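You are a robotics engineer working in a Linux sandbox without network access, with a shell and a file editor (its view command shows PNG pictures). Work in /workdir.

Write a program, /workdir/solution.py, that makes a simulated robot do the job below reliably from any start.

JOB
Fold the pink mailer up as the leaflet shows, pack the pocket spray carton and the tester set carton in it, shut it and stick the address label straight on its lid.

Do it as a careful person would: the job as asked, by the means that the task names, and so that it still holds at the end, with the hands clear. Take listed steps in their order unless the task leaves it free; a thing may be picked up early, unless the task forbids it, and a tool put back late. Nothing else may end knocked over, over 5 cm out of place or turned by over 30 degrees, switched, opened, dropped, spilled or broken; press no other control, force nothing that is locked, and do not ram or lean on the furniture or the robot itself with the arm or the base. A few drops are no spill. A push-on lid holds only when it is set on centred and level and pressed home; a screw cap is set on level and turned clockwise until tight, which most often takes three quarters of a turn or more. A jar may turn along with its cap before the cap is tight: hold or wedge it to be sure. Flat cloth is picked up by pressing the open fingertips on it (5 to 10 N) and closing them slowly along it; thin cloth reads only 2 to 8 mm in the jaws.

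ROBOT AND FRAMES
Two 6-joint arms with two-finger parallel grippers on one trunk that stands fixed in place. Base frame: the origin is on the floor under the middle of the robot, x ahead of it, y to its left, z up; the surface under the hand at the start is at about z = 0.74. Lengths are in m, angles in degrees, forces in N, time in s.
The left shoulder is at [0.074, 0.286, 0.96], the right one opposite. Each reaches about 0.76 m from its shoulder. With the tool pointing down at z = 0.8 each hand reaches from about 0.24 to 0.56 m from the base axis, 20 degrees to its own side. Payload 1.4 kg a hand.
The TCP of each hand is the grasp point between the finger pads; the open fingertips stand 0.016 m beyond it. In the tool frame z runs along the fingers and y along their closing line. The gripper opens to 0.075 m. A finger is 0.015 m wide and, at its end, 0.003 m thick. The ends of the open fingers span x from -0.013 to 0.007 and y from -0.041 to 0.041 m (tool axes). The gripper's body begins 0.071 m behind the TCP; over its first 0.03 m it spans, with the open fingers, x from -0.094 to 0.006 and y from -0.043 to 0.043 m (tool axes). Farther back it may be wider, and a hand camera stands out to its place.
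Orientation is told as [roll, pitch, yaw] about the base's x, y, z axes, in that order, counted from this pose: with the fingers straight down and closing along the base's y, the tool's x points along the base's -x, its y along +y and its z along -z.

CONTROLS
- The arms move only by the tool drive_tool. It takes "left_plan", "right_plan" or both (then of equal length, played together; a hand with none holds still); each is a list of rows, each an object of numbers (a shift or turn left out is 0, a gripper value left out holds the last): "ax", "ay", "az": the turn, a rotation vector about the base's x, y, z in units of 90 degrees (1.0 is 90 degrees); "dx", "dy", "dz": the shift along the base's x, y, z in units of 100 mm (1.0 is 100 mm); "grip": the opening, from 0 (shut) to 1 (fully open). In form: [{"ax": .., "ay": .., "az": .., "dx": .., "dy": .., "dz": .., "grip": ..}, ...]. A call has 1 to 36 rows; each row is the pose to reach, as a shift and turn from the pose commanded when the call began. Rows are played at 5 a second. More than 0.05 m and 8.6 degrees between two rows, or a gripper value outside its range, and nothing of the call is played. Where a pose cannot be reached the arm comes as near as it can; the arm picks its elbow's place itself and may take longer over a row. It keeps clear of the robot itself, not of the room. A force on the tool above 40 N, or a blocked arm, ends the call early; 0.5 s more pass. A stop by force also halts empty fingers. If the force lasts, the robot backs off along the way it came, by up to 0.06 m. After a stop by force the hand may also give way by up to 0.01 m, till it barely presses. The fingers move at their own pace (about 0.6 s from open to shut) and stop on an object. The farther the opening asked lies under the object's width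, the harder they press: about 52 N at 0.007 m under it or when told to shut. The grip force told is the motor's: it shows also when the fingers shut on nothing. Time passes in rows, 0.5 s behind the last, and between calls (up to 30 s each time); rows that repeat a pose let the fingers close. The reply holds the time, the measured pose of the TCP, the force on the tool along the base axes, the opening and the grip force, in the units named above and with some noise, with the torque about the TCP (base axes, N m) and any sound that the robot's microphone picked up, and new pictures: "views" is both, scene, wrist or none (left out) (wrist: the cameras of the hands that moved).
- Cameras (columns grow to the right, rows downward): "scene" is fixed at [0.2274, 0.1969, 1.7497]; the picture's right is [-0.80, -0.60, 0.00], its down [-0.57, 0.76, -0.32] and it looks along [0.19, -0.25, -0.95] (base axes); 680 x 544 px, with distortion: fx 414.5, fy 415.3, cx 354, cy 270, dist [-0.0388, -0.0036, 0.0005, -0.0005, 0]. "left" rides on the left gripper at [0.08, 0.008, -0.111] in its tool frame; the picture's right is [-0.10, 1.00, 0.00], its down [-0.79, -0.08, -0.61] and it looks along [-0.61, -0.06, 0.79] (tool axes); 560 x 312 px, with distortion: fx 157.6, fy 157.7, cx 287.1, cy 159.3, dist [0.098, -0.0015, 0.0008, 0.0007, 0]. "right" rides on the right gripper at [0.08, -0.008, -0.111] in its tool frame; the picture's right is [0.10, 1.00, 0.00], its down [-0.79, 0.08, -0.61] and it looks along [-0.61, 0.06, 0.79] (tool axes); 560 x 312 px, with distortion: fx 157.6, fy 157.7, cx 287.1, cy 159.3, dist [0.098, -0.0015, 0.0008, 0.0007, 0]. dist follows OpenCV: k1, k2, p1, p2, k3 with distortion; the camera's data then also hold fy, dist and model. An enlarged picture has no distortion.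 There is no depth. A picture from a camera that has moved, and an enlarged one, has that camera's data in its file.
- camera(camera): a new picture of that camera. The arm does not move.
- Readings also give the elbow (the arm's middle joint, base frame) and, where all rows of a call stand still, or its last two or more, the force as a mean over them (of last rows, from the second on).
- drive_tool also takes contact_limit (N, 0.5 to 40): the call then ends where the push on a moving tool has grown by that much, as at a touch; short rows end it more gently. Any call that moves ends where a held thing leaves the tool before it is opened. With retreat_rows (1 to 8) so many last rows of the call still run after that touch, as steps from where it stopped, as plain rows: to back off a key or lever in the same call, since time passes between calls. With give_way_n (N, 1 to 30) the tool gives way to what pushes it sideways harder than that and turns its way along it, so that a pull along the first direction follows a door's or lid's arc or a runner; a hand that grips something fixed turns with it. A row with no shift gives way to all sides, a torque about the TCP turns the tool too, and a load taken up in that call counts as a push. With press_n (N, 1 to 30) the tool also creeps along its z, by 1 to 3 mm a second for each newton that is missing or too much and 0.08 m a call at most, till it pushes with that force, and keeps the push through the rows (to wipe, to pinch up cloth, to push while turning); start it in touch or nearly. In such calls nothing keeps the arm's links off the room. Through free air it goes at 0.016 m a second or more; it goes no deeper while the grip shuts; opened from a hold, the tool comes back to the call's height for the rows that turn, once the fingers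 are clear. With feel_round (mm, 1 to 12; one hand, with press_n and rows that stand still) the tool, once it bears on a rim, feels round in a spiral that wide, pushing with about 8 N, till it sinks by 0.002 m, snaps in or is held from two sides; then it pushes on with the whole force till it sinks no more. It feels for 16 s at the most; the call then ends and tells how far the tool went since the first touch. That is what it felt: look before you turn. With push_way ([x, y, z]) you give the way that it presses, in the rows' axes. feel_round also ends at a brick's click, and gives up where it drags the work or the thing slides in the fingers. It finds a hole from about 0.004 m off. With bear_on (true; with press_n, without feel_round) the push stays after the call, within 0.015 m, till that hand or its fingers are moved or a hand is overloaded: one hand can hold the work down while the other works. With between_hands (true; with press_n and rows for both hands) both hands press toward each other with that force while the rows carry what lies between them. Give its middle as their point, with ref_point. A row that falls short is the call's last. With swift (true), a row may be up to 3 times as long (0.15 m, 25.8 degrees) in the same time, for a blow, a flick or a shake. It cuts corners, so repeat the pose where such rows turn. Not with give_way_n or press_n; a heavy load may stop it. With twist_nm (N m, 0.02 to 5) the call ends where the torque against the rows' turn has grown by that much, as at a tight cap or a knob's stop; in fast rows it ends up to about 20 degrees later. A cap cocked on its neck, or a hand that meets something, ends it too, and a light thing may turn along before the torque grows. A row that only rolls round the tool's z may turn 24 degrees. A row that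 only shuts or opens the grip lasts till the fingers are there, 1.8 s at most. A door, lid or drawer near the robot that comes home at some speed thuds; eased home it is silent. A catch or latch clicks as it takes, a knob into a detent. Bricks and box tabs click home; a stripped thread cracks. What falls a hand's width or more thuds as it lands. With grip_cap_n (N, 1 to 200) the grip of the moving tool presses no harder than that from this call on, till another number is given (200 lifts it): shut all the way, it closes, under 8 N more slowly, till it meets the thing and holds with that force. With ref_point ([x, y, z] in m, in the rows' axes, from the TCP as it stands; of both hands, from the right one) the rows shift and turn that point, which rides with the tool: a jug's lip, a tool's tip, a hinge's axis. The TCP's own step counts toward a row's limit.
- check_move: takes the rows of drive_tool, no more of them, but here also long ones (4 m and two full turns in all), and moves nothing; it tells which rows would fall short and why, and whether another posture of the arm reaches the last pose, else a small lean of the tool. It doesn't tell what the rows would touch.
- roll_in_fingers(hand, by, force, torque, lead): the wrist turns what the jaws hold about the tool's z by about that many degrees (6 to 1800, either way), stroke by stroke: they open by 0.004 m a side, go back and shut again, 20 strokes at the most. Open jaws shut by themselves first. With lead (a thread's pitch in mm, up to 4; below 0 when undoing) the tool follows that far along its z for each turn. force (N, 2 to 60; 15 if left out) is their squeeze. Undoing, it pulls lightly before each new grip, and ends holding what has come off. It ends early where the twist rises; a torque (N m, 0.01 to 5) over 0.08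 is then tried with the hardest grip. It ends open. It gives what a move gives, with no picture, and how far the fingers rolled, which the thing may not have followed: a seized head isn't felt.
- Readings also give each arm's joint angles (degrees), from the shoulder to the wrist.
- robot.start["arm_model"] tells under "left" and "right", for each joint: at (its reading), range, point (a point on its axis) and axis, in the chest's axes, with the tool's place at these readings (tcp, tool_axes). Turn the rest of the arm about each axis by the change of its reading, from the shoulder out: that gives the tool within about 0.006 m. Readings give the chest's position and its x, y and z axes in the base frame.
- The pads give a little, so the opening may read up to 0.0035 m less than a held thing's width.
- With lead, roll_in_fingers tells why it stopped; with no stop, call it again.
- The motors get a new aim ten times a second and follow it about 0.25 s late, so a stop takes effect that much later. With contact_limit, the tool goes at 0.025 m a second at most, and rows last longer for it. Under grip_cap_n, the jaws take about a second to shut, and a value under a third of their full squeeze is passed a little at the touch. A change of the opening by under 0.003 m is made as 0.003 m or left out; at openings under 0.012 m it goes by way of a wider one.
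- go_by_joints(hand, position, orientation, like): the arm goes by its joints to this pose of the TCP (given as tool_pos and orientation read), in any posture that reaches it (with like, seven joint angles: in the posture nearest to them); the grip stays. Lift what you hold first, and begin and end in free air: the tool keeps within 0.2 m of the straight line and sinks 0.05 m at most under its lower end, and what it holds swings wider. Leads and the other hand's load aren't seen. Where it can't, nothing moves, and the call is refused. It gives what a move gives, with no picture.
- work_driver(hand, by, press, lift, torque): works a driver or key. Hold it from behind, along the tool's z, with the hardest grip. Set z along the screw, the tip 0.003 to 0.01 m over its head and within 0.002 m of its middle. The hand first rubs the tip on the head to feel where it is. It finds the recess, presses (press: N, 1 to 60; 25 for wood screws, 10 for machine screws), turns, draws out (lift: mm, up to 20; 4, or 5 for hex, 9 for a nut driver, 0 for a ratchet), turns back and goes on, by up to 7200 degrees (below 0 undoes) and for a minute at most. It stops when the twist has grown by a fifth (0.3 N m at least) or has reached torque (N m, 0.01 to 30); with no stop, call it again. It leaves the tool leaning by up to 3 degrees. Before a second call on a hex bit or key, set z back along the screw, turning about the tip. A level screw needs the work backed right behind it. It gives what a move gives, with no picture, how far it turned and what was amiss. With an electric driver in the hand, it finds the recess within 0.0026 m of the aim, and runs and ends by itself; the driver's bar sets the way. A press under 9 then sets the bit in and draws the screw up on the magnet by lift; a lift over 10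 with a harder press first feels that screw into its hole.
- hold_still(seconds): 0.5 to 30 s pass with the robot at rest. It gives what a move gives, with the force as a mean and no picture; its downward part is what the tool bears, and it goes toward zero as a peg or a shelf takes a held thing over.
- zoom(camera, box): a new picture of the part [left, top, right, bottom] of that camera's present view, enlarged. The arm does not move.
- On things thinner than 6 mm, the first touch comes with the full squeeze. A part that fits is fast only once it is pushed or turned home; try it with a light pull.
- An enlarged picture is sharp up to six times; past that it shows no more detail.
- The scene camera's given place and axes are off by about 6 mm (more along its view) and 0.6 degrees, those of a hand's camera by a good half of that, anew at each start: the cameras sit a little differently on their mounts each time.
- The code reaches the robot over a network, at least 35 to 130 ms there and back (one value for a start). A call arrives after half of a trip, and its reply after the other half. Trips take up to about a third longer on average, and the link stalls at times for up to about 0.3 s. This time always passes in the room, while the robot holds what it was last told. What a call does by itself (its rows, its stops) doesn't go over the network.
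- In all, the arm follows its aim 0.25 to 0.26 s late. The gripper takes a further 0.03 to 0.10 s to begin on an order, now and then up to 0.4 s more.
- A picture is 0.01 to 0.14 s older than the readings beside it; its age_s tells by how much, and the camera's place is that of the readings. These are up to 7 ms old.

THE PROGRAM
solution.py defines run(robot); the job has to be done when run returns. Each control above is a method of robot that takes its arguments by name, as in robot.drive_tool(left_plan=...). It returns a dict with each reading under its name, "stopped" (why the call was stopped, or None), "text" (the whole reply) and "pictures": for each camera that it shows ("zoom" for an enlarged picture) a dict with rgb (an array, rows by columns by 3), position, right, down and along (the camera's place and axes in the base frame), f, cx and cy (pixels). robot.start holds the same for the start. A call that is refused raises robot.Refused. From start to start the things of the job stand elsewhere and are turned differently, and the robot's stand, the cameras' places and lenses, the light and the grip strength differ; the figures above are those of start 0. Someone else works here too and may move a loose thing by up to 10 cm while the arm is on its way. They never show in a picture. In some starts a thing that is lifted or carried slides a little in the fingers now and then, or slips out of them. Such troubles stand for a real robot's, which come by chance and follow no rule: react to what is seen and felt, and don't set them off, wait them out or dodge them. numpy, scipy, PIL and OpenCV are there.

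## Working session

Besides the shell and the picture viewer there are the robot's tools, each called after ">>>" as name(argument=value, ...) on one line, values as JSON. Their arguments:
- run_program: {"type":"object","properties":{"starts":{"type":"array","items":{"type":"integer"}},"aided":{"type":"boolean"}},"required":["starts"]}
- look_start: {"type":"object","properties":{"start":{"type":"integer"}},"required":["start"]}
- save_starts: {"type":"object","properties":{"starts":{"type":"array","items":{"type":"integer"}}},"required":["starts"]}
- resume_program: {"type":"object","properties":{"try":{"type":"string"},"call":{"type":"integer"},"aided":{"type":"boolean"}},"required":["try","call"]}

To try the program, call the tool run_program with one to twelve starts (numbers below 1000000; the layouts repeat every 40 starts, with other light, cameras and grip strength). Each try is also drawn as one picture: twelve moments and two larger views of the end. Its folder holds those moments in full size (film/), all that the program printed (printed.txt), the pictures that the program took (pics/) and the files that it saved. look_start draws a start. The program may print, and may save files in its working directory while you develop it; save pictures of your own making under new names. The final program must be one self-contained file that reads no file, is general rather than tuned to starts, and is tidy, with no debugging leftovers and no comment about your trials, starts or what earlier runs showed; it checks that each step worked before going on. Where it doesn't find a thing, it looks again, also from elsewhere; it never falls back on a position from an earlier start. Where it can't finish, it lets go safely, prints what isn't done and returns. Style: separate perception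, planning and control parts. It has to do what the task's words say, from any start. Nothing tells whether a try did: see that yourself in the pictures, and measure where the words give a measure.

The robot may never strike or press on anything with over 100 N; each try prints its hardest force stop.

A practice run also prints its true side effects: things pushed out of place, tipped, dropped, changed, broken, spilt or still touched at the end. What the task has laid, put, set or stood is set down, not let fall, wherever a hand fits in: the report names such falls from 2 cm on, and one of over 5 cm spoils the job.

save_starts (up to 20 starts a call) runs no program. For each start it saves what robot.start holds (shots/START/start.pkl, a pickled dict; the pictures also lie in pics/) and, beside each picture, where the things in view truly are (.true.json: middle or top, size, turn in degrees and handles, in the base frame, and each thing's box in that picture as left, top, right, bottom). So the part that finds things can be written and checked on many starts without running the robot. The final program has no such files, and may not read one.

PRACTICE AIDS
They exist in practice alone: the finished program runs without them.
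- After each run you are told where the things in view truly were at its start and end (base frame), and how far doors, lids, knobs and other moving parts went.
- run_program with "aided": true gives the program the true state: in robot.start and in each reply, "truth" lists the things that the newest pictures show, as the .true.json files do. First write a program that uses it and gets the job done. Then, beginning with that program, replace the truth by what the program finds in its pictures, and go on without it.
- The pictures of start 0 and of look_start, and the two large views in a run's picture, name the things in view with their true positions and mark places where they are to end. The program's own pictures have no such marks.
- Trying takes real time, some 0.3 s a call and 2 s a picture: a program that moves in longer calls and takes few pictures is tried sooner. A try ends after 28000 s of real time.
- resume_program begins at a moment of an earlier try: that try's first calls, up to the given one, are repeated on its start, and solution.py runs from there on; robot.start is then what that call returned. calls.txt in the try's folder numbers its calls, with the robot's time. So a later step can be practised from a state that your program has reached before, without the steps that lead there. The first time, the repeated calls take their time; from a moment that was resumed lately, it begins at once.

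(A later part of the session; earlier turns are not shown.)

>>> run_program(starts=[61,50], aided=true)

```text
start 61: the program ran to its end; ended at 227 s after 109 calls; force stops 0; side effects: none; picture: runs/182_start61/film.png
truly, at the start (base frame, m): pink mailer middle [0.244, 0.033, 0.741], turned -56.0 degrees; pocket spray carton middle [0.308, 0.349, 0.749], turned 0.0 degrees; pink mailer inside top [0.248, 0.035, 0.742], turned -56.0 degrees; tester set carton middle [0.421, 0.337, 0.748], turned 63.0 degrees; address label middle [0.414, -0.254, 0.815], turned -63.0 degrees; pink mailer right outer wall middle [0.309, -0.064, 0.741], turned to -0.0 degrees (shut 90.0, open 0.0); pink mailer right wall top middle [0.327, -0.09, 0.741], turned to -0.0 degrees (shut 90.0, open 0.0); pink mailer right front ear middle [0.238, -0.099, 0.741], turned to -0.0 degrees (shut 90.0, open 0.0); pink mailer right back ear middle [0.369, -0.012, 0.741], turned to 0.0 degrees (shut 90.0, open 0.0); pink mailer front wall middle [0.178, -0.012, 0.741], turned to 0.0 degrees (shut 90.0, open 0.0); pink mailer back wall middle [0.311, 0.078, 0.741], turned to -0.0 degrees (shut 90.0, open 0.0); pink mailer right inner wall middle [0.345, -0.116, 0.741], turned to -0.0 degrees (shut 90.0, open 0.0); pink mailer left lid wing middle [0.323, 0.204, 0.741], turned to 0.0 degrees (shut 90.0, open 0.0); pink mailer left back ear middle [0.251, 0.165, 0.741], turned to 0.0 degrees (shut 90.0, open 0.0); pink mailer right lid wing middle [0.433, 0.04, 0.741], turned to 0.0 degrees (shut 90.0, open 0.0); pink mailer lid middle [0.377, 0.122, 0.741], turned to -0.0 degrees (shut 90.0, open 0.0)
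truly, at the end (base frame, m): pink mailer middle [0.44, 0.051, 0.741], turned 10.0 degrees; pocket spray carton middle [0.308, 0.349, 0.749], turned 0.0 degrees; pink mailer inside top [0.439, 0.055, 0.743], turned 10.0 degrees; tester set carton middle [0.554, 0.353, 0.748], turned 61.0 degrees; address label middle [0.414, -0.254, 0.815], turned -63.0 degrees; pink mailer tuck flap middle [0.398, 0.283, 0.742], turned to 0.8 degrees (shut 90.0, open 0.0); label feeder middle [0.453, -0.235, 0.777], turned -63.0 degrees; pink mailer left lid wing middle [0.314, 0.192, 0.741], turned to 0.0 degrees (shut 90.0, open 0.0); pink mailer lid middle [0.411, 0.209, 0.741], turned to 0.1 degrees (shut 90.0, open 0.0); pink mailer right lid wing middle [0.508, 0.227, 0.741], turned to 0.6 degrees (shut 90.0, open 0.0); pink mailer left back ear middle [0.321, 0.11, 0.741], turned to 0.5 degrees (shut 90.0, open 0.0)
truly, parts that move: pink mailer right outer wall turns from 90 (shut) to 0 (open) degrees: -0 at the start, -0.1 to 0.1 on the way, 0 at the end; pink mailer right wall top turns from 90 (shut) to 0 (open) degrees: -0 at the start, -0 to 0.7 on the way, 0.3 at the end; pink mailer right front ear turns from 90 (shut) to 0 (open) degrees: -0 at the start, -0 to 0.4 on the way, 0.4 at the end; pink mailer right back ear turns from 90 (shut) to 0 (open) degrees: 0 at the start, 0 to 0.4 on the way, 0.4 at the end; pink mailer front wall turns from 90 (shut) to 0 (open) degrees: 0 at the start, -0.1 to 0.2 on the way, 0.1 at the end; pink mailer back wall turns from 90 (shut) to 0 (open) degrees: -0 at the start, -0.2 to -0 on the way, -0.1 at the end; pink mailer right inner wall turns from 90 (shut) to 0 (open) degrees: -0 at the start, -0 to -0 on the way, -0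 at the end; pink mailer left lid wing turns from 90 (shut) to 0 (open) degrees: 0 at the start, 0 to 0.5 on the way, 0 at the end
3 l3/12N r10/9N | 4 l10/16N r9/15N | 4 l11/16N r19/8N | 4 l15/13N r56/30N | 2 l3/1N r6/1N | 3 l2/12N r10/9N | 4 l12/15N r5/15N | 4 l7/16N r15/18N | 2 l7/15N r10/15N | 1 l8/15N r10/15N | 1 l9/14N r10/14N | 1 l9/14N r10/13N | 2 l4/2N r4/1N | 3 l1/12N r8/11N | 4 l5/14N r4/13N | 2 l3/15N r3/15N | 1 l3/15N r4/13N | 1 l3/15N r4/11N | 1 l3/13N r4/12N | 2 l4/2N r7/1N | calibrate 
put_aside tester la<11,-5,-0> sp<-2,1,-1> te<1,2,0> la<11,-5,-0> te<1,3,0> MOVED te<0,3,0> te<1,-0,-0> 
lay_out_blank(438,48,9)

start 50: the program ran to its end; ended at 198 s after 99 calls; force stops 0; side effects: none; picture: runs/182_start50/film.png
truly, at the start (base frame, m): pink mailer middle [0.519, 0.053, 0.741], turned 161.0 degrees; pocket spray carton middle [0.397, 0.32, 0.749], turned -111.0 degrees; tester set carton middle [0.558, 0.33, 0.748], turned -47.0 degrees; address label middle [0.433, -0.325, 0.815], turned -90.0 degrees; pink mailer right lid wing middle [0.374, -0.067, 0.741], turned to 0.0 degrees (shut 90.0, open 0.0); pink mailer right back ear middle [0.393, 0.013, 0.741], turned to 0.0 degrees (shut 90.0, open 0.0); pink mailer tuck flap middle [0.443, -0.17, 0.741], turned to -0.0 degrees (shut 90.0, open 0.0); pink mailer lid middle [0.467, -0.098, 0.741], turned to -0.0 degrees (shut 90.0, open 0.0); pink mailer right inner wall middle [0.349, 0.111, 0.741], turned to -0.0 degrees (shut 90.0, open 0.0); pink mailer right wall top middle [0.378, 0.101, 0.741], turned to -0.0 degrees (shut 90.0, open 0.0); pink mailer right front ear middle [0.444, 0.162, 0.741], turned to -0.0 degrees (shut 90.0, open 0.0); pink mailer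 back wall middle [0.493, -0.023, 0.741], turned to -0.0 degrees (shut 90.0, open 0.0); pink mailer right outer wall middle [0.409, 0.091, 0.741], turned to -0.0 degrees (shut 90.0, open 0.0); pink mailer left lid wing middle [0.56, -0.131, 0.741], turned to 0.0 degrees (shut 90.0, open 0.0); label feeder middle [0.476, -0.325, 0.777], turned -90.0 degrees; pink mailer front wall middle [0.545, 0.129, 0.741], turned to 0.0 degrees (shut 90.0, open 0.0)
truly, at the end (base frame, m): pink mailer middle [0.438, -0.01, 0.741], turned 4.0 degrees; pocket spray carton middle [0.634, 0.231, 0.749], turned -150.0 degrees; pink mailer inside top [0.438, -0.006, 0.743], turned 4.0 degrees; tester set carton middle [0.558, 0.33, 0.748], turned -47.0 degrees; address label middle [0.433, -0.325, 0.815], turned -90.0 degrees; label feeder middle [0.476, -0.325, 0.777], turned -90.0 degrees; pink mailer tuck flap middle [0.423, 0.225, 0.741], turned to 0.5 degrees (shut 90.0, open 0.0); pink mailer left lid wing middle [0.329, 0.144, 0.741], turned to 0.5 degrees (shut 90.0, open 0.0); pink mailer lid middle [0.428, 0.149, 0.741], turned to 0.1 degrees (shut 90.0, open 0.0); pink mailer left front ear middle [0.337, -0.096, 0.741], turned to 0.4 degrees (shut 90.0, open 0.0)
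truly, parts that move: pink mailer right lid wing turns from 90 (shut) to 0 (open) degrees: 0 at the start, 0 to 0.6 on the way, 0.6 at the end; pink mailer right back ear turns from 90 (shut) to 0 (open) degrees: 0 at the start, 0 to 0.6 on the way, 0.6 at the end; pink mailer tuck flap turns from 90 (shut) to 0 (open) degrees: -0 at the start, -0 to 0.5 on the way, 0.5 at the end; pink mailer lid turns from 90 (shut) to 0 (open) degrees: -0 at the start, -0 to 0.1 on the way, 0.1 at the end; pink mailer right inner wall turns from 90 (shut) to 0 (open) degrees: -0 at the start, -0 to 0.5 on the way, 0.1 at the end; pink mailer right wall top turns from 90 (shut) to 0 (open) degrees: -0 at the start, -0.4 to -0 on the way, -0.1 at the end; pink mailer right front ear turns from 90 (shut) to 0 (open) degrees: -0 at the start, -0 to 0.9 on the way, 0.9 at the end; pink mailer back wall turns from 90 (shut) to 0 (open) degrees: -0 at the start, -0.1 to -0 on the way, -0.1 at the end
3 l2/13N r1/10N | 4 l3/15N r3/8N | 4 l9/14N r6/10N | 4 l17/13N r21/13N | 4 l12/13N r23/13N | 4 l10/15N r25/14N | 1 l10/16N r26/14N | 1 l10/16N r26/15N | 1 l10/18N r26/15N | 1 l11/11N r26/14N | 2 l6/3N r4/1N | 3 l4/14N r6/11N | 4 l9/15N r5/16N | 4 l15/16N r5/16N | 2 l19/14N r6/16N | 1 l20/12N r6/14N | 1 l14/12N r8/13N | 1 l14/15N r8/16N | 2 l5/2N r5/1N | calibrate 
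put_aside spray la<4,-11,-0> sp<-3,-2,1> te<0,0,1> la<4,-11,-0> sp<-0,-2,-0> MOVED sp<-1,-2,-0> sp<1,1,-1> 
lay_out_blank(434,-13,4)
```

```bash
cd /workdir && wc -l src/*.py && cat dev/mk.py && cat dev/harness.py && awk 'length>120 {print FILENAME": "FNR": "length}' src/*.py
```

```text
   193 src/a_base.py
   154 src/b_arm.py
   523 src/c_see.py
   124 src/e_plan.py
   434 src/f_moves.py
   254 src/f_places.py
   250 src/g_ctrl.py
   107 src/h_job.py
   201 src/i_eyes.py
   462 src/j_steps.py
    14 src/k_run.py
  2716 total
"""mk.py experiment.py [run/state]: build a practice solution.py"""
import sys, glob, pickle, base64
src = ''.join(open(f).read() for f in sorted(glob.glob('/workdir/src/*.py')))
src += open('/workdir/dev/harness.py').read()
if len(sys.argv) > 2:
    raw = open(f'/workdir/runs/{sys.argv[2]}.pkl', 'rb').read(); print('resume at call', pickle.loads(raw)['call'])
    src += f'import base64\nSTATE = pickle.loads(base64.b64decode({base64.b64encode(raw)!r}))\n'
else: src += 'STATE = None\n'
src += open(sys.argv[1]).read()
compile(src, 'solution.py', 'exec'); open('/workdir/solution.py', 'w').write(src)


import pickle, time, sys
np.set_printoptions(precision=1, suppress=True, linewidth=220)
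OUT = []; LAST = {}; KNOWN = {}; SEEN = {}; OPT = dict(split=(), quiet=False)
NAMES = {'pink mailer ' + k: v for k, v in {'front wall': 'front', 'back wall': 'back', 'lid': 'lid', 'tuck flap': 'tuck', **{f'{s} {a}': b + m for s, m in (('left', '-'), ('right', '+')) for a, b in (('front ear', 'front ear'), ('back ear', 'back ear'), ('outer wall', 'outer'), ('wall top', 'top'), ('inner wall', 'inner'), ('lid wing', 'wing'))}}.items()}
SHORT = {'front': 'F', 'back': 'B', 'lid': 'L', 'tuck': 'T', **{a + m: b + m for m in '+-' for a, b in (('front ear', 'fe'), ('back ear', 'be'), ('outer', 'o'), ('top', 't'), ('inner', 'i'), ('wing', 'w'))}}
def log(line, show=False):
    open('log.txt', 'a').write(line + '\n')
    if show or OPT.get('verbose'): print(line)
def note(*a):
    print(*[round(float(x), 2) if isinstance(x, (float, np.floating)) else x for x in a])
def absorb(t):
    if t is None: return
    LAST['truth'] = t = t['things'] if isinstance(t, dict) else t
    SEEN.update({x['name']: x for x in t}); KNOWN.update({NAMES[x['name']]: x['now'] for x in t if x['name'] in NAMES})
def angles(every=False):
    was = LAST.setdefault('shown', {}); o = []
    for k, v in sorted(KNOWN.items()):
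        if abs(v - was.get(k, 0)) >= 1.5 or (every and abs(v) > 1.5): o.append(f'{SHORT[k]}={v:.0f}'); was[k] = v
    return ' '.join(o)
def true_place(name):
    t = SEEN[name]; return LAST.get('gauge', np.eye(4)) @ flat_pose(t['centre'][0] * 1000, t['centre'][1] * 1000, t['yaw'])
def true_base(): return true_place('pink mailer')
class Spy:
    def __init__(s, robot): s.robot = robot; s.start = robot.start; s.Refused = robot.Refused; s.n = 0; absorb(robot.start.get('truth'))
    def __getattr__(s, name):
        def call(**kw):
            r = getattr(s.robot, name)(**kw); s.n += 1
            absorb(r.get('truth') or None)
            if 'time_s' in r: LAST['t'] = r['time_s']
            ex = [l for l in r['text'].split('\n') if l and not l.startswith(('left_', 'right_', 'chest', 'time_s', 'left joints', 'right joints', 'truth', 'stops so far'))]
            if r.get('stopped'): OUT.append(f'!!STOP@{s.n + (STATE["call"] if STATE else 0)}(' + r['stopped'][:70] + ')')
            elif name == 'check_move':
                if 'short' in r['text']: OUT.append('check(' + r['text'][r['text'].find('(') + 1:][:40] + f' {missed_by(r["text"])})'); open('checks.txt', 'a').write(r['text'] + '\n')
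            elif ex and name not in ('camera', 'zoom'): OUT.append('!(' + ';'.join(e.replace('out of reach, approached as far as the arm can', 'short')[:70] for e in ex) + ')')
            return r
        return call
def st(job, tag, *hands):
    aided = LAST.get('truth') is not None
    if aided: [job.rig.robot.camera(camera=c) for c in (*hands[:1], 'scene')]
    base = np.eye(4) if job.base is None else job.base; inv = inverse(base); out = ''
    def I(v): return '[' + ' '.join(str(int(round(x))) for x in v) + ']'
    for h in hands:
        a = job.rig[h]; out += f' {h[0]}{I(apply(inv, a.tip))} lag{I(inv[:3,:3] @ a.lag)} F{I(inv[:3,:3] @ a.load)} g{a.gap:.0f}'
    if aided and 'pink mailer' in SEEN and job.base is not None:
        m = SEEN['pink mailer']; out += f' box{I(apply(inv, true_base()[:3, 3] + UP * (m["centre"][2] * 1000 - 741)))}y{wrap(yaw_of(true_base()) - yaw_of(base)):.0f}' + (f't{m["tilt"]}' if m['tilt'] else '')
    print(f'{tag}:{out} {angles()}')
def save(job, name):
    r = job.rig
    d = dict(arms={h: dict(sag=r[h].sag, offsets=r[h].offsets, mount=r[h].mount, command=r[h].command, aim=(r[h].aim.tool, r[h].aim.gap, r[h].aim.push)) for h in HANDS},
             known=KNOWN, seen=SEEN, scene_error=r.scene_error, scene_place=r.scene_place, call=r.robot.n + (STATE['call'] if STATE else 0),
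             heard='click' * ('click' in r.heard), gains=r.gains, table=job.table and vars(job.table),
             job={k: v for k, v in job.__dict__.items() if k not in ('rig', 'survey', 'scene', 'table', 'overviews', 'label_grip', 'dbg') and not callable(v)})
    if job.label_grip: g = job.label_grip; d['grip'] = (g.slope, g.askew, g.flip)
    pickle.dump(d, open(name + '.pkl', 'wb')); log(f"[{name} {d['call']}]")
def trace(job, *names):
    """print the state after these methods; ways of steps named in OPT['split'] stop by stop"""
    for name in names:
        def wrapped(*a, _f=getattr(job, name), _n=name, **k):
            hands = [h for h in a[:1] if isinstance(h, str) and h in HANDS]
            if _n == 'let_go' and a[0] not in job.holds: return
            try: return _f(*a, **k)
            finally: st(job, ' '.join([_n] + [x for x in a[1:] if isinstance(x, str)]), *hands)
        setattr(job, name, wrapped)
def slowly(job, hand, way, marks=None, tag=''):
    job.travel(hand, way[0].placed(job.base))
    for k, s in enumerate(way[1:], 1):
        job.play(hand, [s])
        if (marks is None and s.rest) or (marks and k in marks) or k == len(way) - 1: st(job, f'{tag}{k}', hand)
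def begin(robot, kind=None):
    spy = Spy(robot)
    if STATE:
        spy.start = dict(spy.hold_still(seconds=0.5)); spy.start['pictures'] = {'scene': spy.camera(camera='scene')['pictures']['scene']}
    job = (kind or globals().get('Job', Eyes))(spy)
    if STATE:
        for h in HANDS: job.rig[h].__dict__.update(STATE['arms'][h]); job.rig[h].aim = Stop(*job.rig[h].aim)
        job.rig.scene_error = STATE['scene_error']; job.rig.gains = STATE['gains']; job.rig.heard = STATE.get('heard', ''); job.__dict__.update(STATE['job']); job.overviews = []
        if 'grip' in STATE: job.label_grip = LabelGrip(*STATE['grip'])
        if STATE['table']: job.table = Table.__new__(Table); job.table.__dict__.update(STATE['table'])
        KNOWN.update(STATE.get('known', {})); SEEN.update(STATE.get('seen', {}))
        LAST['gauge'] = getattr(job, 'gauge', np.eye(4)); angles()
    job.scene = job.rig.placed('scene', spy.start['pictures']['scene']); job.overviews = job.overviews or [job.scene]
    return job
SNAPS = []
def snap(job, cam='scene', size=150, box=None):
    if cam == 'scene': v = job.rig.view('scene', job.scene.box_round(apply(job.base, [(a * size, b * size, c) for a in (-1, 1) for b in (-1, 1) for c in (0, 100)])))
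    else: v = job.rig.view(cam, box)
    h = 270; SNAPS.append(cv2.resize(v.rgb, (v.rgb.shape[1] * h // v.rgb.shape[0], h), interpolation=cv2.INTER_AREA))
    rows, row = [], []
    for im in SNAPS:
        if sum(i.shape[1] for i in row) + im.shape[1] > 1100: rows.append(row); row = []
        row.append(im)
    rows = [np.hstack(r) for r in rows + [row]]; w = max(r.shape[1] for r in rows)
    cv2.imwrite('snaps.png', np.vstack([np.pad(r, ((0, 0), (0, w - r.shape[1]), (0, 0))) for r in rows])[..., ::-1])
    return v
def set_gauge(job):
    job.rig.view('scene'); LAST['gauge'] = np.eye(4); job.gauge = LAST['gauge'] = job.base @ inverse(true_base())
TRUE_NAMES = dict(spray='pocket spray carton', tester='tester set carton', label='address label')
def cheat(job):
    job.rig.view('scene'); job.base = true_base(); job.folds.update(KNOWN)
def errors(job):
    for k, n in TRUE_NAMES.items():
        if k in job.places and n in SEEN: t = true_place(n); print(k, job.places[k][:2, 3], 'err', (job.places[k] - t)[:2, 3], round(wrap(yaw_of(job.places[k]) - yaw_of(t), 180 + 180 * (k == 'label'))), end='; ')
    print()

def P(b): return f'({b[0,3]:.0f},{b[1,3]:.0f},{yaw_of(b):.0f})'
def verr(job, names=()):
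    if LAST.get('truth') is None or 'pink mailer' not in SEEN: return ''
    e = inverse(true_base()) @ job.base
    return f'<{e[0,3]:.0f},{e[1,3]:.0f},{yaw_of(e):.0f}' + ''.join(f' {SHORT[k]}{v:.0f}/{KNOWN[k]:.0f}' for k, v in job.folds.items() if k in KNOWN and (k in names or abs(v - KNOWN[k]) > (14 if k[:3] in ('top', 'inn') else 8))) + '>'
def watch(job, override=False, keep=True):
    """log vision errors and step results; optionally put the truth in its place"""
    aided = LAST.get('truth') is not None; last = []; out = OUT; G = globals()
    def calls(): return job.rig.robot.n + (STATE['call'] if STATE else 0)
    def flush(show=False):
        o = []
        for x in out:
            x = x.replace("the arm would meet the robot's bo", 'BO').replace('the arm would meet the other arm', 'OTHER')
            key = re.sub(r'row \d+', '', x)[:22]
            if not (o and x[:1] in 'c!' and key == o[-1][0]): o.append((key, x))
        log(' '.join(x for _, x in o), show); out.clear()
    def wrap_method(name, f): g = getattr(job, name); setattr(job, name, lambda *a, **k: f(g, *a, **k))
    def mview(g, *a, **k):
        v = g(*a, **k); last[:] = [v]; LAST['before'] = (job.base, dict(job.folds)); return v
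    def dump(tag, v=None, **more):
        v = v or (last and last[0])
        if aided: job.rig.robot.camera(camera='scene')
        if not (keep and v): return
        pickle.dump(dict(tag=tag, rgb=v.rgb, frame=v.frame, focal=v.focal, centre=v.centre, dist=v.distortion, clear=v.clear, hand=v.hand, gains=job.rig.gains[v.hand or 'scene'], before=LAST.get('before'),
                         got=(job.base, dict(job.folds)), base=true_base() if aided else job.base, folds=dict(KNOWN), **more), open(f'view{calls():04d}.pkl', 'wb'))
    def look(g, hand):
        try: r = g(hand)
        except Failure as e: out.append('LOST'); dump(('look',)); raise
        dump(('look',)); out.append(hand[0] + verr(job))
        if override: job.base = true_base(); job.folds.update(KNOWN)
        return MAILER, job.base, job.folds
    def measure(g, hand, creases, angles, *a):
        g(hand, creases, angles, *a); dump(('measure', creases, angles)); out.append('m' + (verr(job, creases[:1]) or f'{job.folds[creases[0]]:.0f}'))
        if override: job.base = true_base(); job.folds.update(KNOWN)
    def thing_error(name, place):
        if aided and TRUE_NAMES[name] in SEEN:
            e = inverse(true_place(TRUE_NAMES[name])) @ place; out.append(f'{name[:2]}<{e[0,3]:.0f},{e[1,3]:.0f},{wrap(yaw_of(e), 180):.0f}>')
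    def look_at(g, name): r = g(name); thing_error(name, r[1]); return r
    def look_at_lid(g): r = g(); thing_error('label', r[1]); out.append('on' + P(inverse(job.base) @ r[1])); return r
    def find_things(g):
        g()
        for n in SHAPES: thing_error(n, job.places[n])
    def stand_clear(g):
        if sys.exc_info()[0] is Failure:
            out.append(f'CLEAR@{calls()}({sys.exc_info()[1]})')
            if OPT.get('snap_fail', True) and len(SNAPS) < 12 and job.base is not None: snap(job)
        g()
    def insist(g, step, *a, **k):
        def logged(*a):
            tag = ' '.join([step.__name__] + [x[0] if x in HANDS else x for x in a if isinstance(x, str)])
            try: r = step(*a)
            except Failure as e:
                out.insert(0, f'FAIL {tag}: {e}'); out.append(angles()); flush(True)
                if OPT.get('stop'): snap(job); raise SystemExit
                raise
            if step.__name__ == 'calibrate' and aided: set_gauge(job)
            out.insert(0, tag + (P(job.base) if step.__name__ in ('lay_out_blank', 'bring') else '')); out.append(angles()); flush(); return r
        return g(logged, *a, **k)
    for n, f in dict(mailer_view=mview, look=look, measure=measure, look_at=look_at, look_at_lid=look_at_lid, find_things=find_things, insist=insist, stand_clear=stand_clear).items(): wrap_method(n, f)
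    moved = G['was_moved']
    def was_moved(views, shape, base, folds={}):
        r = moved(views, shape, base, folds)
        if r: out.append('MOVED'); dump(('moved', shape.colour), views[0], place=base)
        return r and not override
    G['was_moved'] = was_moved
    return out
def verdict(job):
    if LAST.get('truth') is None: return
    for c in ('left', 'right', 'scene'): job.rig.robot.camera(camera=c)
    inv = inverse(true_base()); o = f't={LAST["t"]:.0f} ' + ' '.join(f'{SHORT[k]}{v:.0f}' for k, v in sorted(KNOWN.items()) if abs(v - 90) > 4 and k[:4] != 'wing')
    for k, n in TRUE_NAMES.items():
        if n in SEEN: o += f' {k[:2]}{P(inv @ true_place(n))}z{SEEN[n]["centre"][2] * 1000 - 740:.0f}'
    log('END ' + o, True)
PHASES = ['get_ready', 'fold_walls', 'fold_sides', 'pack_cartons', 'shut', 'label']
def phases(job, last=99):
    """run the job from the saved step on, saving after each step, up to step `last`"""
    count = [0, 0]; job.done = getattr(job, 'done', 0); insist = job.insist
    def counted(step, *a, **k):
        if count[1]: return insist(step, *a, **k)
        count[0] += 1
        if count[0] <= job.done: return
        if count[0] > last: raise SystemExit
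        if count[0] == job.done + 1 and count[0] > 16 and STATE and STATE['job']['done'] == job.done: job.folds = dict(keep)
        count[1] = 1
        try: insist(step, *a, **k)
        finally: count[1] = 0; job.done = count[0]
        if count[0] >= 3 and OPT.get('save', True): save(job, f's{count[0]}')
    job.insist = counted; keep = dict(job.folds)
    if job.done: job.find_things = lambda: None
    try:
        for p in PHASES: getattr(job, p)()
    except Failure as e: log(f'GAVE UP in step {count[0]}: {e}', True)
    except SystemExit: return
    job.stand_clear(); verdict(job)
src/j_steps.py: 124: 123
```

```bash
cd /workdir && cat src/a_base.py src/k_run.py src/h_job.py
```

```text
"""Fold the pink mailer, pack both cartons, shut it and stick the label on its lid.

All lengths inside the program are millimetres and all angles degrees.
Mailer axes: u to the right, v from the front wall towards the lid, w upwards.
"""
import re
from contextlib import contextmanager, suppress

import cv2
import numpy as np
from scipy.spatial import ConvexHull, cKDTree
from scipy.spatial.transform import Rotation

# ============================================================== geometry

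TABLE = 740.0
HANDS = ('left', 'right')
SIDE = {'left': 1, 'right': -1}
OTHER = {'left': 'right', 'right': 'left'}
MARK = {'left': '-', 'right': '+'}
DOWN = np.diag([-1.0, 1.0, -1.0])


class Failure(Exception):
    """A step that could not be made to work."""


def require(condition, complaint):
    if not condition:
        raise Failure(complaint)


def vec(*parts):
    return np.array(parts, float)


def unit(v):
    v = np.asarray(v, float)
    return v / np.linalg.norm(v)


def sind(angle):
    return np.sin(np.radians(angle))


def cosd(angle):
    return np.cos(np.radians(angle))


def wrap(angle, period=360):
    return (angle + period / 2) % period - period / 2


def turn(rotvec):
    """Rotation matrix of a rotation vector given in degrees."""
    return cv2.Rodrigues(np.radians(np.asarray(rotvec, float)))[0]


def turn_of(matrix):
    return Rotation.from_matrix(matrix).as_rotvec(degrees=True)


def pose(position=(0, 0, 0), rotation=np.eye(3)):
    out = np.eye(4)
    out[:3, :3], out[:3, 3] = rotation, position
    return out


def about(point, rotvec):
    """The rigid motion that turns about an axis through a point."""
    rotation = turn(rotvec)
    return pose(point - rotation @ point, rotation)


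def flat_pose(x, y, yaw):
    return pose((x, y, TABLE), turn((0, 0, yaw)))


def yaw_of(frame):
    return np.degrees(np.arctan2(frame[1, 0], frame[0, 0]))


def apart(first, second, lever=100):
    """How far two level poses differ, a turn counted at the end of a lever."""
    return np.hypot(np.linalg.norm((first - second)[:2, 3]),
                    lever * np.radians(wrap(yaw_of(first) - yaw_of(second))))


def inverse(frame):
    return pose(-frame[:3, :3].T @ frame[:3, 3], frame[:3, :3].T)


def apply(frame, points):
    """Points taken into a frame's parent; a stack of frames gives a stack of results."""
    points = np.asarray(points, float)
    origin = frame[..., :3, 3] if frame.ndim == 2 or points.ndim == 1 else frame[..., None, :3, 3]
    return points @ np.swapaxes(frame[..., :3, :3], -1, -2) + origin


def dot(a, b):
    return (a * b).sum(-1)


def arc(centre, radius, first, last, count):
    return [(centre[0] + radius * cosd(a), centre[1] + radius * sind(a))
            for a in np.linspace(first, last, count)]


def along_edges(polygon, spacing):
    """Evenly spaced points on a polygon's edges, with the direction of their edge."""
    points, ways = [], []
    for a, b in zip(polygon, np.roll(polygon, -1, 0)):
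        count = max(1, round(np.linalg.norm(b - a) / spacing))
        points += [a + (b - a) * (k + 0.5) / count for k in range(count)]
        ways += [unit(b - a)] * count
    return np.array(points), np.array(ways)


# ============================================================== the mailer's shape

CARD = 1.6
HALF_U, HALF_V = 87.0, 51.3
WALL = 58.5
EAR_U, WING_U = 84.2, 77.2
TOP_U, INNER_U, FLAP_END = 145.5, 151.4, 208.3
LID_V, TUCK_V, TUCK_END = 109.7, 209.4, 262.5


class Panel:
    """One flat piece of the blank and the crease that joins it to its parent."""

    def __init__(self, parent, pivot, axis, outline):
        self.parent = parent
        self.pivot, self.axis = vec(*pivot, CARD / 2), vec(*axis, 0)
        self.outline = np.array([(u, v, CARD / 2) for u, v in outline])


def mailer_panels():
    """The panels by name; '+' marks those on the +u side and '-' those opposite."""
    def both_sides(half):
        return half + [(-u, v) for u, v in half[::-1]]

    panels = {
        'base': Panel(None, (0, 0), (0, 0), both_sides([(HALF_U, -HALF_V), (HALF_U, HALF_V)])),
        'front': Panel('base', (0, -HALF_V), (-1, 0), both_sides(
            arc((0, -LID_V), 11, 75, 0, 4) + [(85, -LID_V), (85, -HALF_V)])),
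        'back': Panel('base', (0, HALF_V), (1, 0), both_sides([(85, HALF_V), (85, LID_V)])),
        'lid': Panel('back', (0, LID_V), (1, 0), both_sides([(78, LID_V), (78, TUCK_V)])),
        'tuck': Panel('lid', (0, TUCK_V), (1, 0), both_sides(
            [(73, TUCK_V)] + arc((53, TUCK_END - 20), 20, 0, 90, 5)))}
    ear = [(EAR_U, 54), (127, 54), (131.3, 58), (131.3, 92), (106, 107), (EAR_U, 108.5)]
    wing = [(WING_U, 112.5), (86, 114), (92, 116.5), (102, 123.3), (113, 134.7), (122, 146.7),
            (127.3, 155.5), (127.3, 187), (WING_U, 204.5)]
    for mark, s in (('+', 1), ('-', -1)):
        def add(name, parent, outline):
            panels[name + mark] = Panel(parent, (s * outline[0][0], 0), (0, -s),
                                        [(s * u, v) for u, v in outline])

        def strip(u0, v0, u1, v1):
            return [(u0, -v0), (u1, -v1), (u1, v1), (u0, v0)]

        add('front ear', 'front', [(u, -v) for u, v in ear])
        add('back ear', 'back', ear)
        add('outer', 'base', strip(HALF_U, 52.5, TOP_U, 52.5))
        add('top', 'outer' + mark, strip(TOP_U, 48.7, INNER_U, 48.7))
        add('inner', 'top' + mark, strip(INNER_U, 48.3, FLAP_END, 45.5))
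        add('wing', 'lid', wing)
    return panels


PANELS = mailer_panels()
CREASES = [name for name in PANELS if name != 'base']


def panel_frames(base, folds):
    """For each panel, the motion that takes it from the flat blank to its folded place."""
    frames = {'base': base}
    for name in CREASES:
        panel = PANELS[name]
        angle = folds.get(name, 0)
        frames[name] = frames[panel.parent]
        if angle:
            frames[name] = frames[name] @ about(panel.pivot, panel.axis * angle)
    return frames


# ============================================================== the other things' shapes
# Label axes: u across, v along it from the free end to the far end, origin at its middle.

CARTONS = {'spray': vec(95, 52, 18), 'tester': vec(82, 46, 17)}
LABEL = vec(60, 80)
FEEDER = vec(120, 118, 75)
FEEDER_BEHIND_LABEL = 43.0


def run(robot):
    job = Job(robot)
    to_do = {'laying out the blank': job.get_ready, 'raising the front and back walls': job.fold_walls,
             'folding the side walls': job.fold_sides, 'packing the cartons': job.pack_cartons,
             'shutting the lid': job.shut, 'sticking on the label': job.label}
    try:
        for name in list(to_do):
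            to_do[name]()
            del to_do[name]
    except (Failure, robot.Refused) as trouble:
        print(f'Stopped because {trouble}. Not done: {", ".join(to_do)}.')
    job.stand_clear()


# ============================================================== control: the job

FULL_GRIP = 200


class Hands:
    """Moves of the two hands about the mailer and the other things."""

    def __init__(self, robot):
        self.rig = Rig(robot)
        self.base = None
        self.folds = {}
        self.table = None
        self.places = {}
        self.holds = {}

    def move(self, ways, **options):
        require(self.rig.move(ways, **options), 'a hand was stopped on its way')

    def go(self, hand, *stops, **options):
        self.move({hand: list(stops)}, **options)

    def obstacles(self, *left_out):
        blocks = [thing_block(name, place) for name, place in self.places.items() if name not in left_out]
        return blocks + [self.table] * (self.table is not None)

    def room(self, hand, gap=FULL_GAP):
        other = self.rig[OTHER[hand]]
        blocks = [TABLE_TOP, *self.obstacles()]
        if self.base is not None:
            blocks += mailer_blocks(self.base, self.folds)
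        return Room(hand, self.rig[hand].balls(gap), blocks, arm_balls(
            other.hand, other.aim.tool[None], np.vstack([GUARD_BALL, hand_balls(other.gap)])),
            self.table if len(self.rig[hand].cargo) else None)

    def travel(self, hand, goal):
        """Through free air to a stop."""
        arm = self.rig[hand]
        gap = arm.aim.gap if goal.gap is None or len(arm.cargo) else goal.gap
        room = self.room(hand, max(gap, arm.gap))
        best = np.inf, None
        for path in plan_travel(room, arm.aim.tool, goal.tool)[:6]:
            gaps = np.interp(range(len(path)), (len(path) * 0.3, len(path) * 0.7), (arm.aim.gap, gap))
            way = [Stop(tool, opening, speed=190) for tool, opening in zip(path, gaps)] + [Stop(goal.tool, gap)]
            best = min(best, (self.rig.would_miss(hand, way), way), key=lambda option: option[0])
            if best[0] == 0:
                break
        require(best[0] < SHORTFALL, f'the {hand} hand cannot get where it is needed')
        self.go(hand, *best[1], **({} if len(arm.cargo) else {'grip_cap_n': FULL_GRIP}))
        self.rig.confirm_command(hand)
        arm.learn_sag()

    def park(self, *hands):
        for hand in hands:
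            self.let_go(hand)
            goal = plan_rest(hand, self.rig.scene_place)
            if np.linalg.norm((self.rig[hand].aim.tool - goal)[:3, 3]) > 5:
                self.travel(hand, Stop(goal))

    def play(self, hand, way, **options):
        self.go(hand, *(stop.placed(self.base) for stop in way), **options)

    def work(self, hand, way, **options):
        """Go to the start of a way that is given in the mailer's axes and follow it."""
        self.travel(hand, way[0].placed(self.base))
        self.play(hand, way[1:], **options)

    def back_off(self, hand, shift):
        """Ease the push, then draw back."""
        here = Stop(self.rig[hand].tool)
        self.go(hand, here, here.moved(shift))

    def let_go(self, hand):
        """Free the mailer from a hand that pinches it or presses on it."""
        if hand in self.holds:
            place, way_back = self.holds.pop(hand)
            here = Stop(self.rig[hand].tool)
            self.go(hand, here, *[here.but(gap=44, rest=0.4)] * (place in GRIPS),
                    here.moved(self.base[:3, :3] @ way_back, speed=100))

    def stand_clear(self):
        """Take the load off both hands, free them and park them."""
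        for hand in HANDS:
            arm = self.rig[hand]
            arm.cargo = NO_BALLS
            with suppress(Failure):
                cramped = Room(hand, hand_balls(arm.gap), []).clearances(arm.tool[None]).min() < 30
                self.go(hand, Stop(about(arm.tip, (0, 15 * cramped, 0)) @ arm.tool))
                pinches = arm.aim.gap < arm.gap - 0.5
                if hand not in self.holds and (pinches or self.room(hand).clearances(arm.tool[None]).min() < 5):
                    self.go(hand, Stop(gap=min(arm.gap + 14, FULL_GAP), rest=0.4))
                    self.back_off(hand, UP * 15 - arm.tool[:3, 2] * 50)
        for hand in HANDS * 2:
            with suppress(Failure):
                self.park(hand)

    def insist(self, step, *details, tries=3):
        """Do a step, which checks its own result, until it has worked."""
        for attempt in range(1, tries + 1):
            try:
                return step(*details)
            except Failure:
                if attempt == tries:
                    raise
                self.stand_clear()
```

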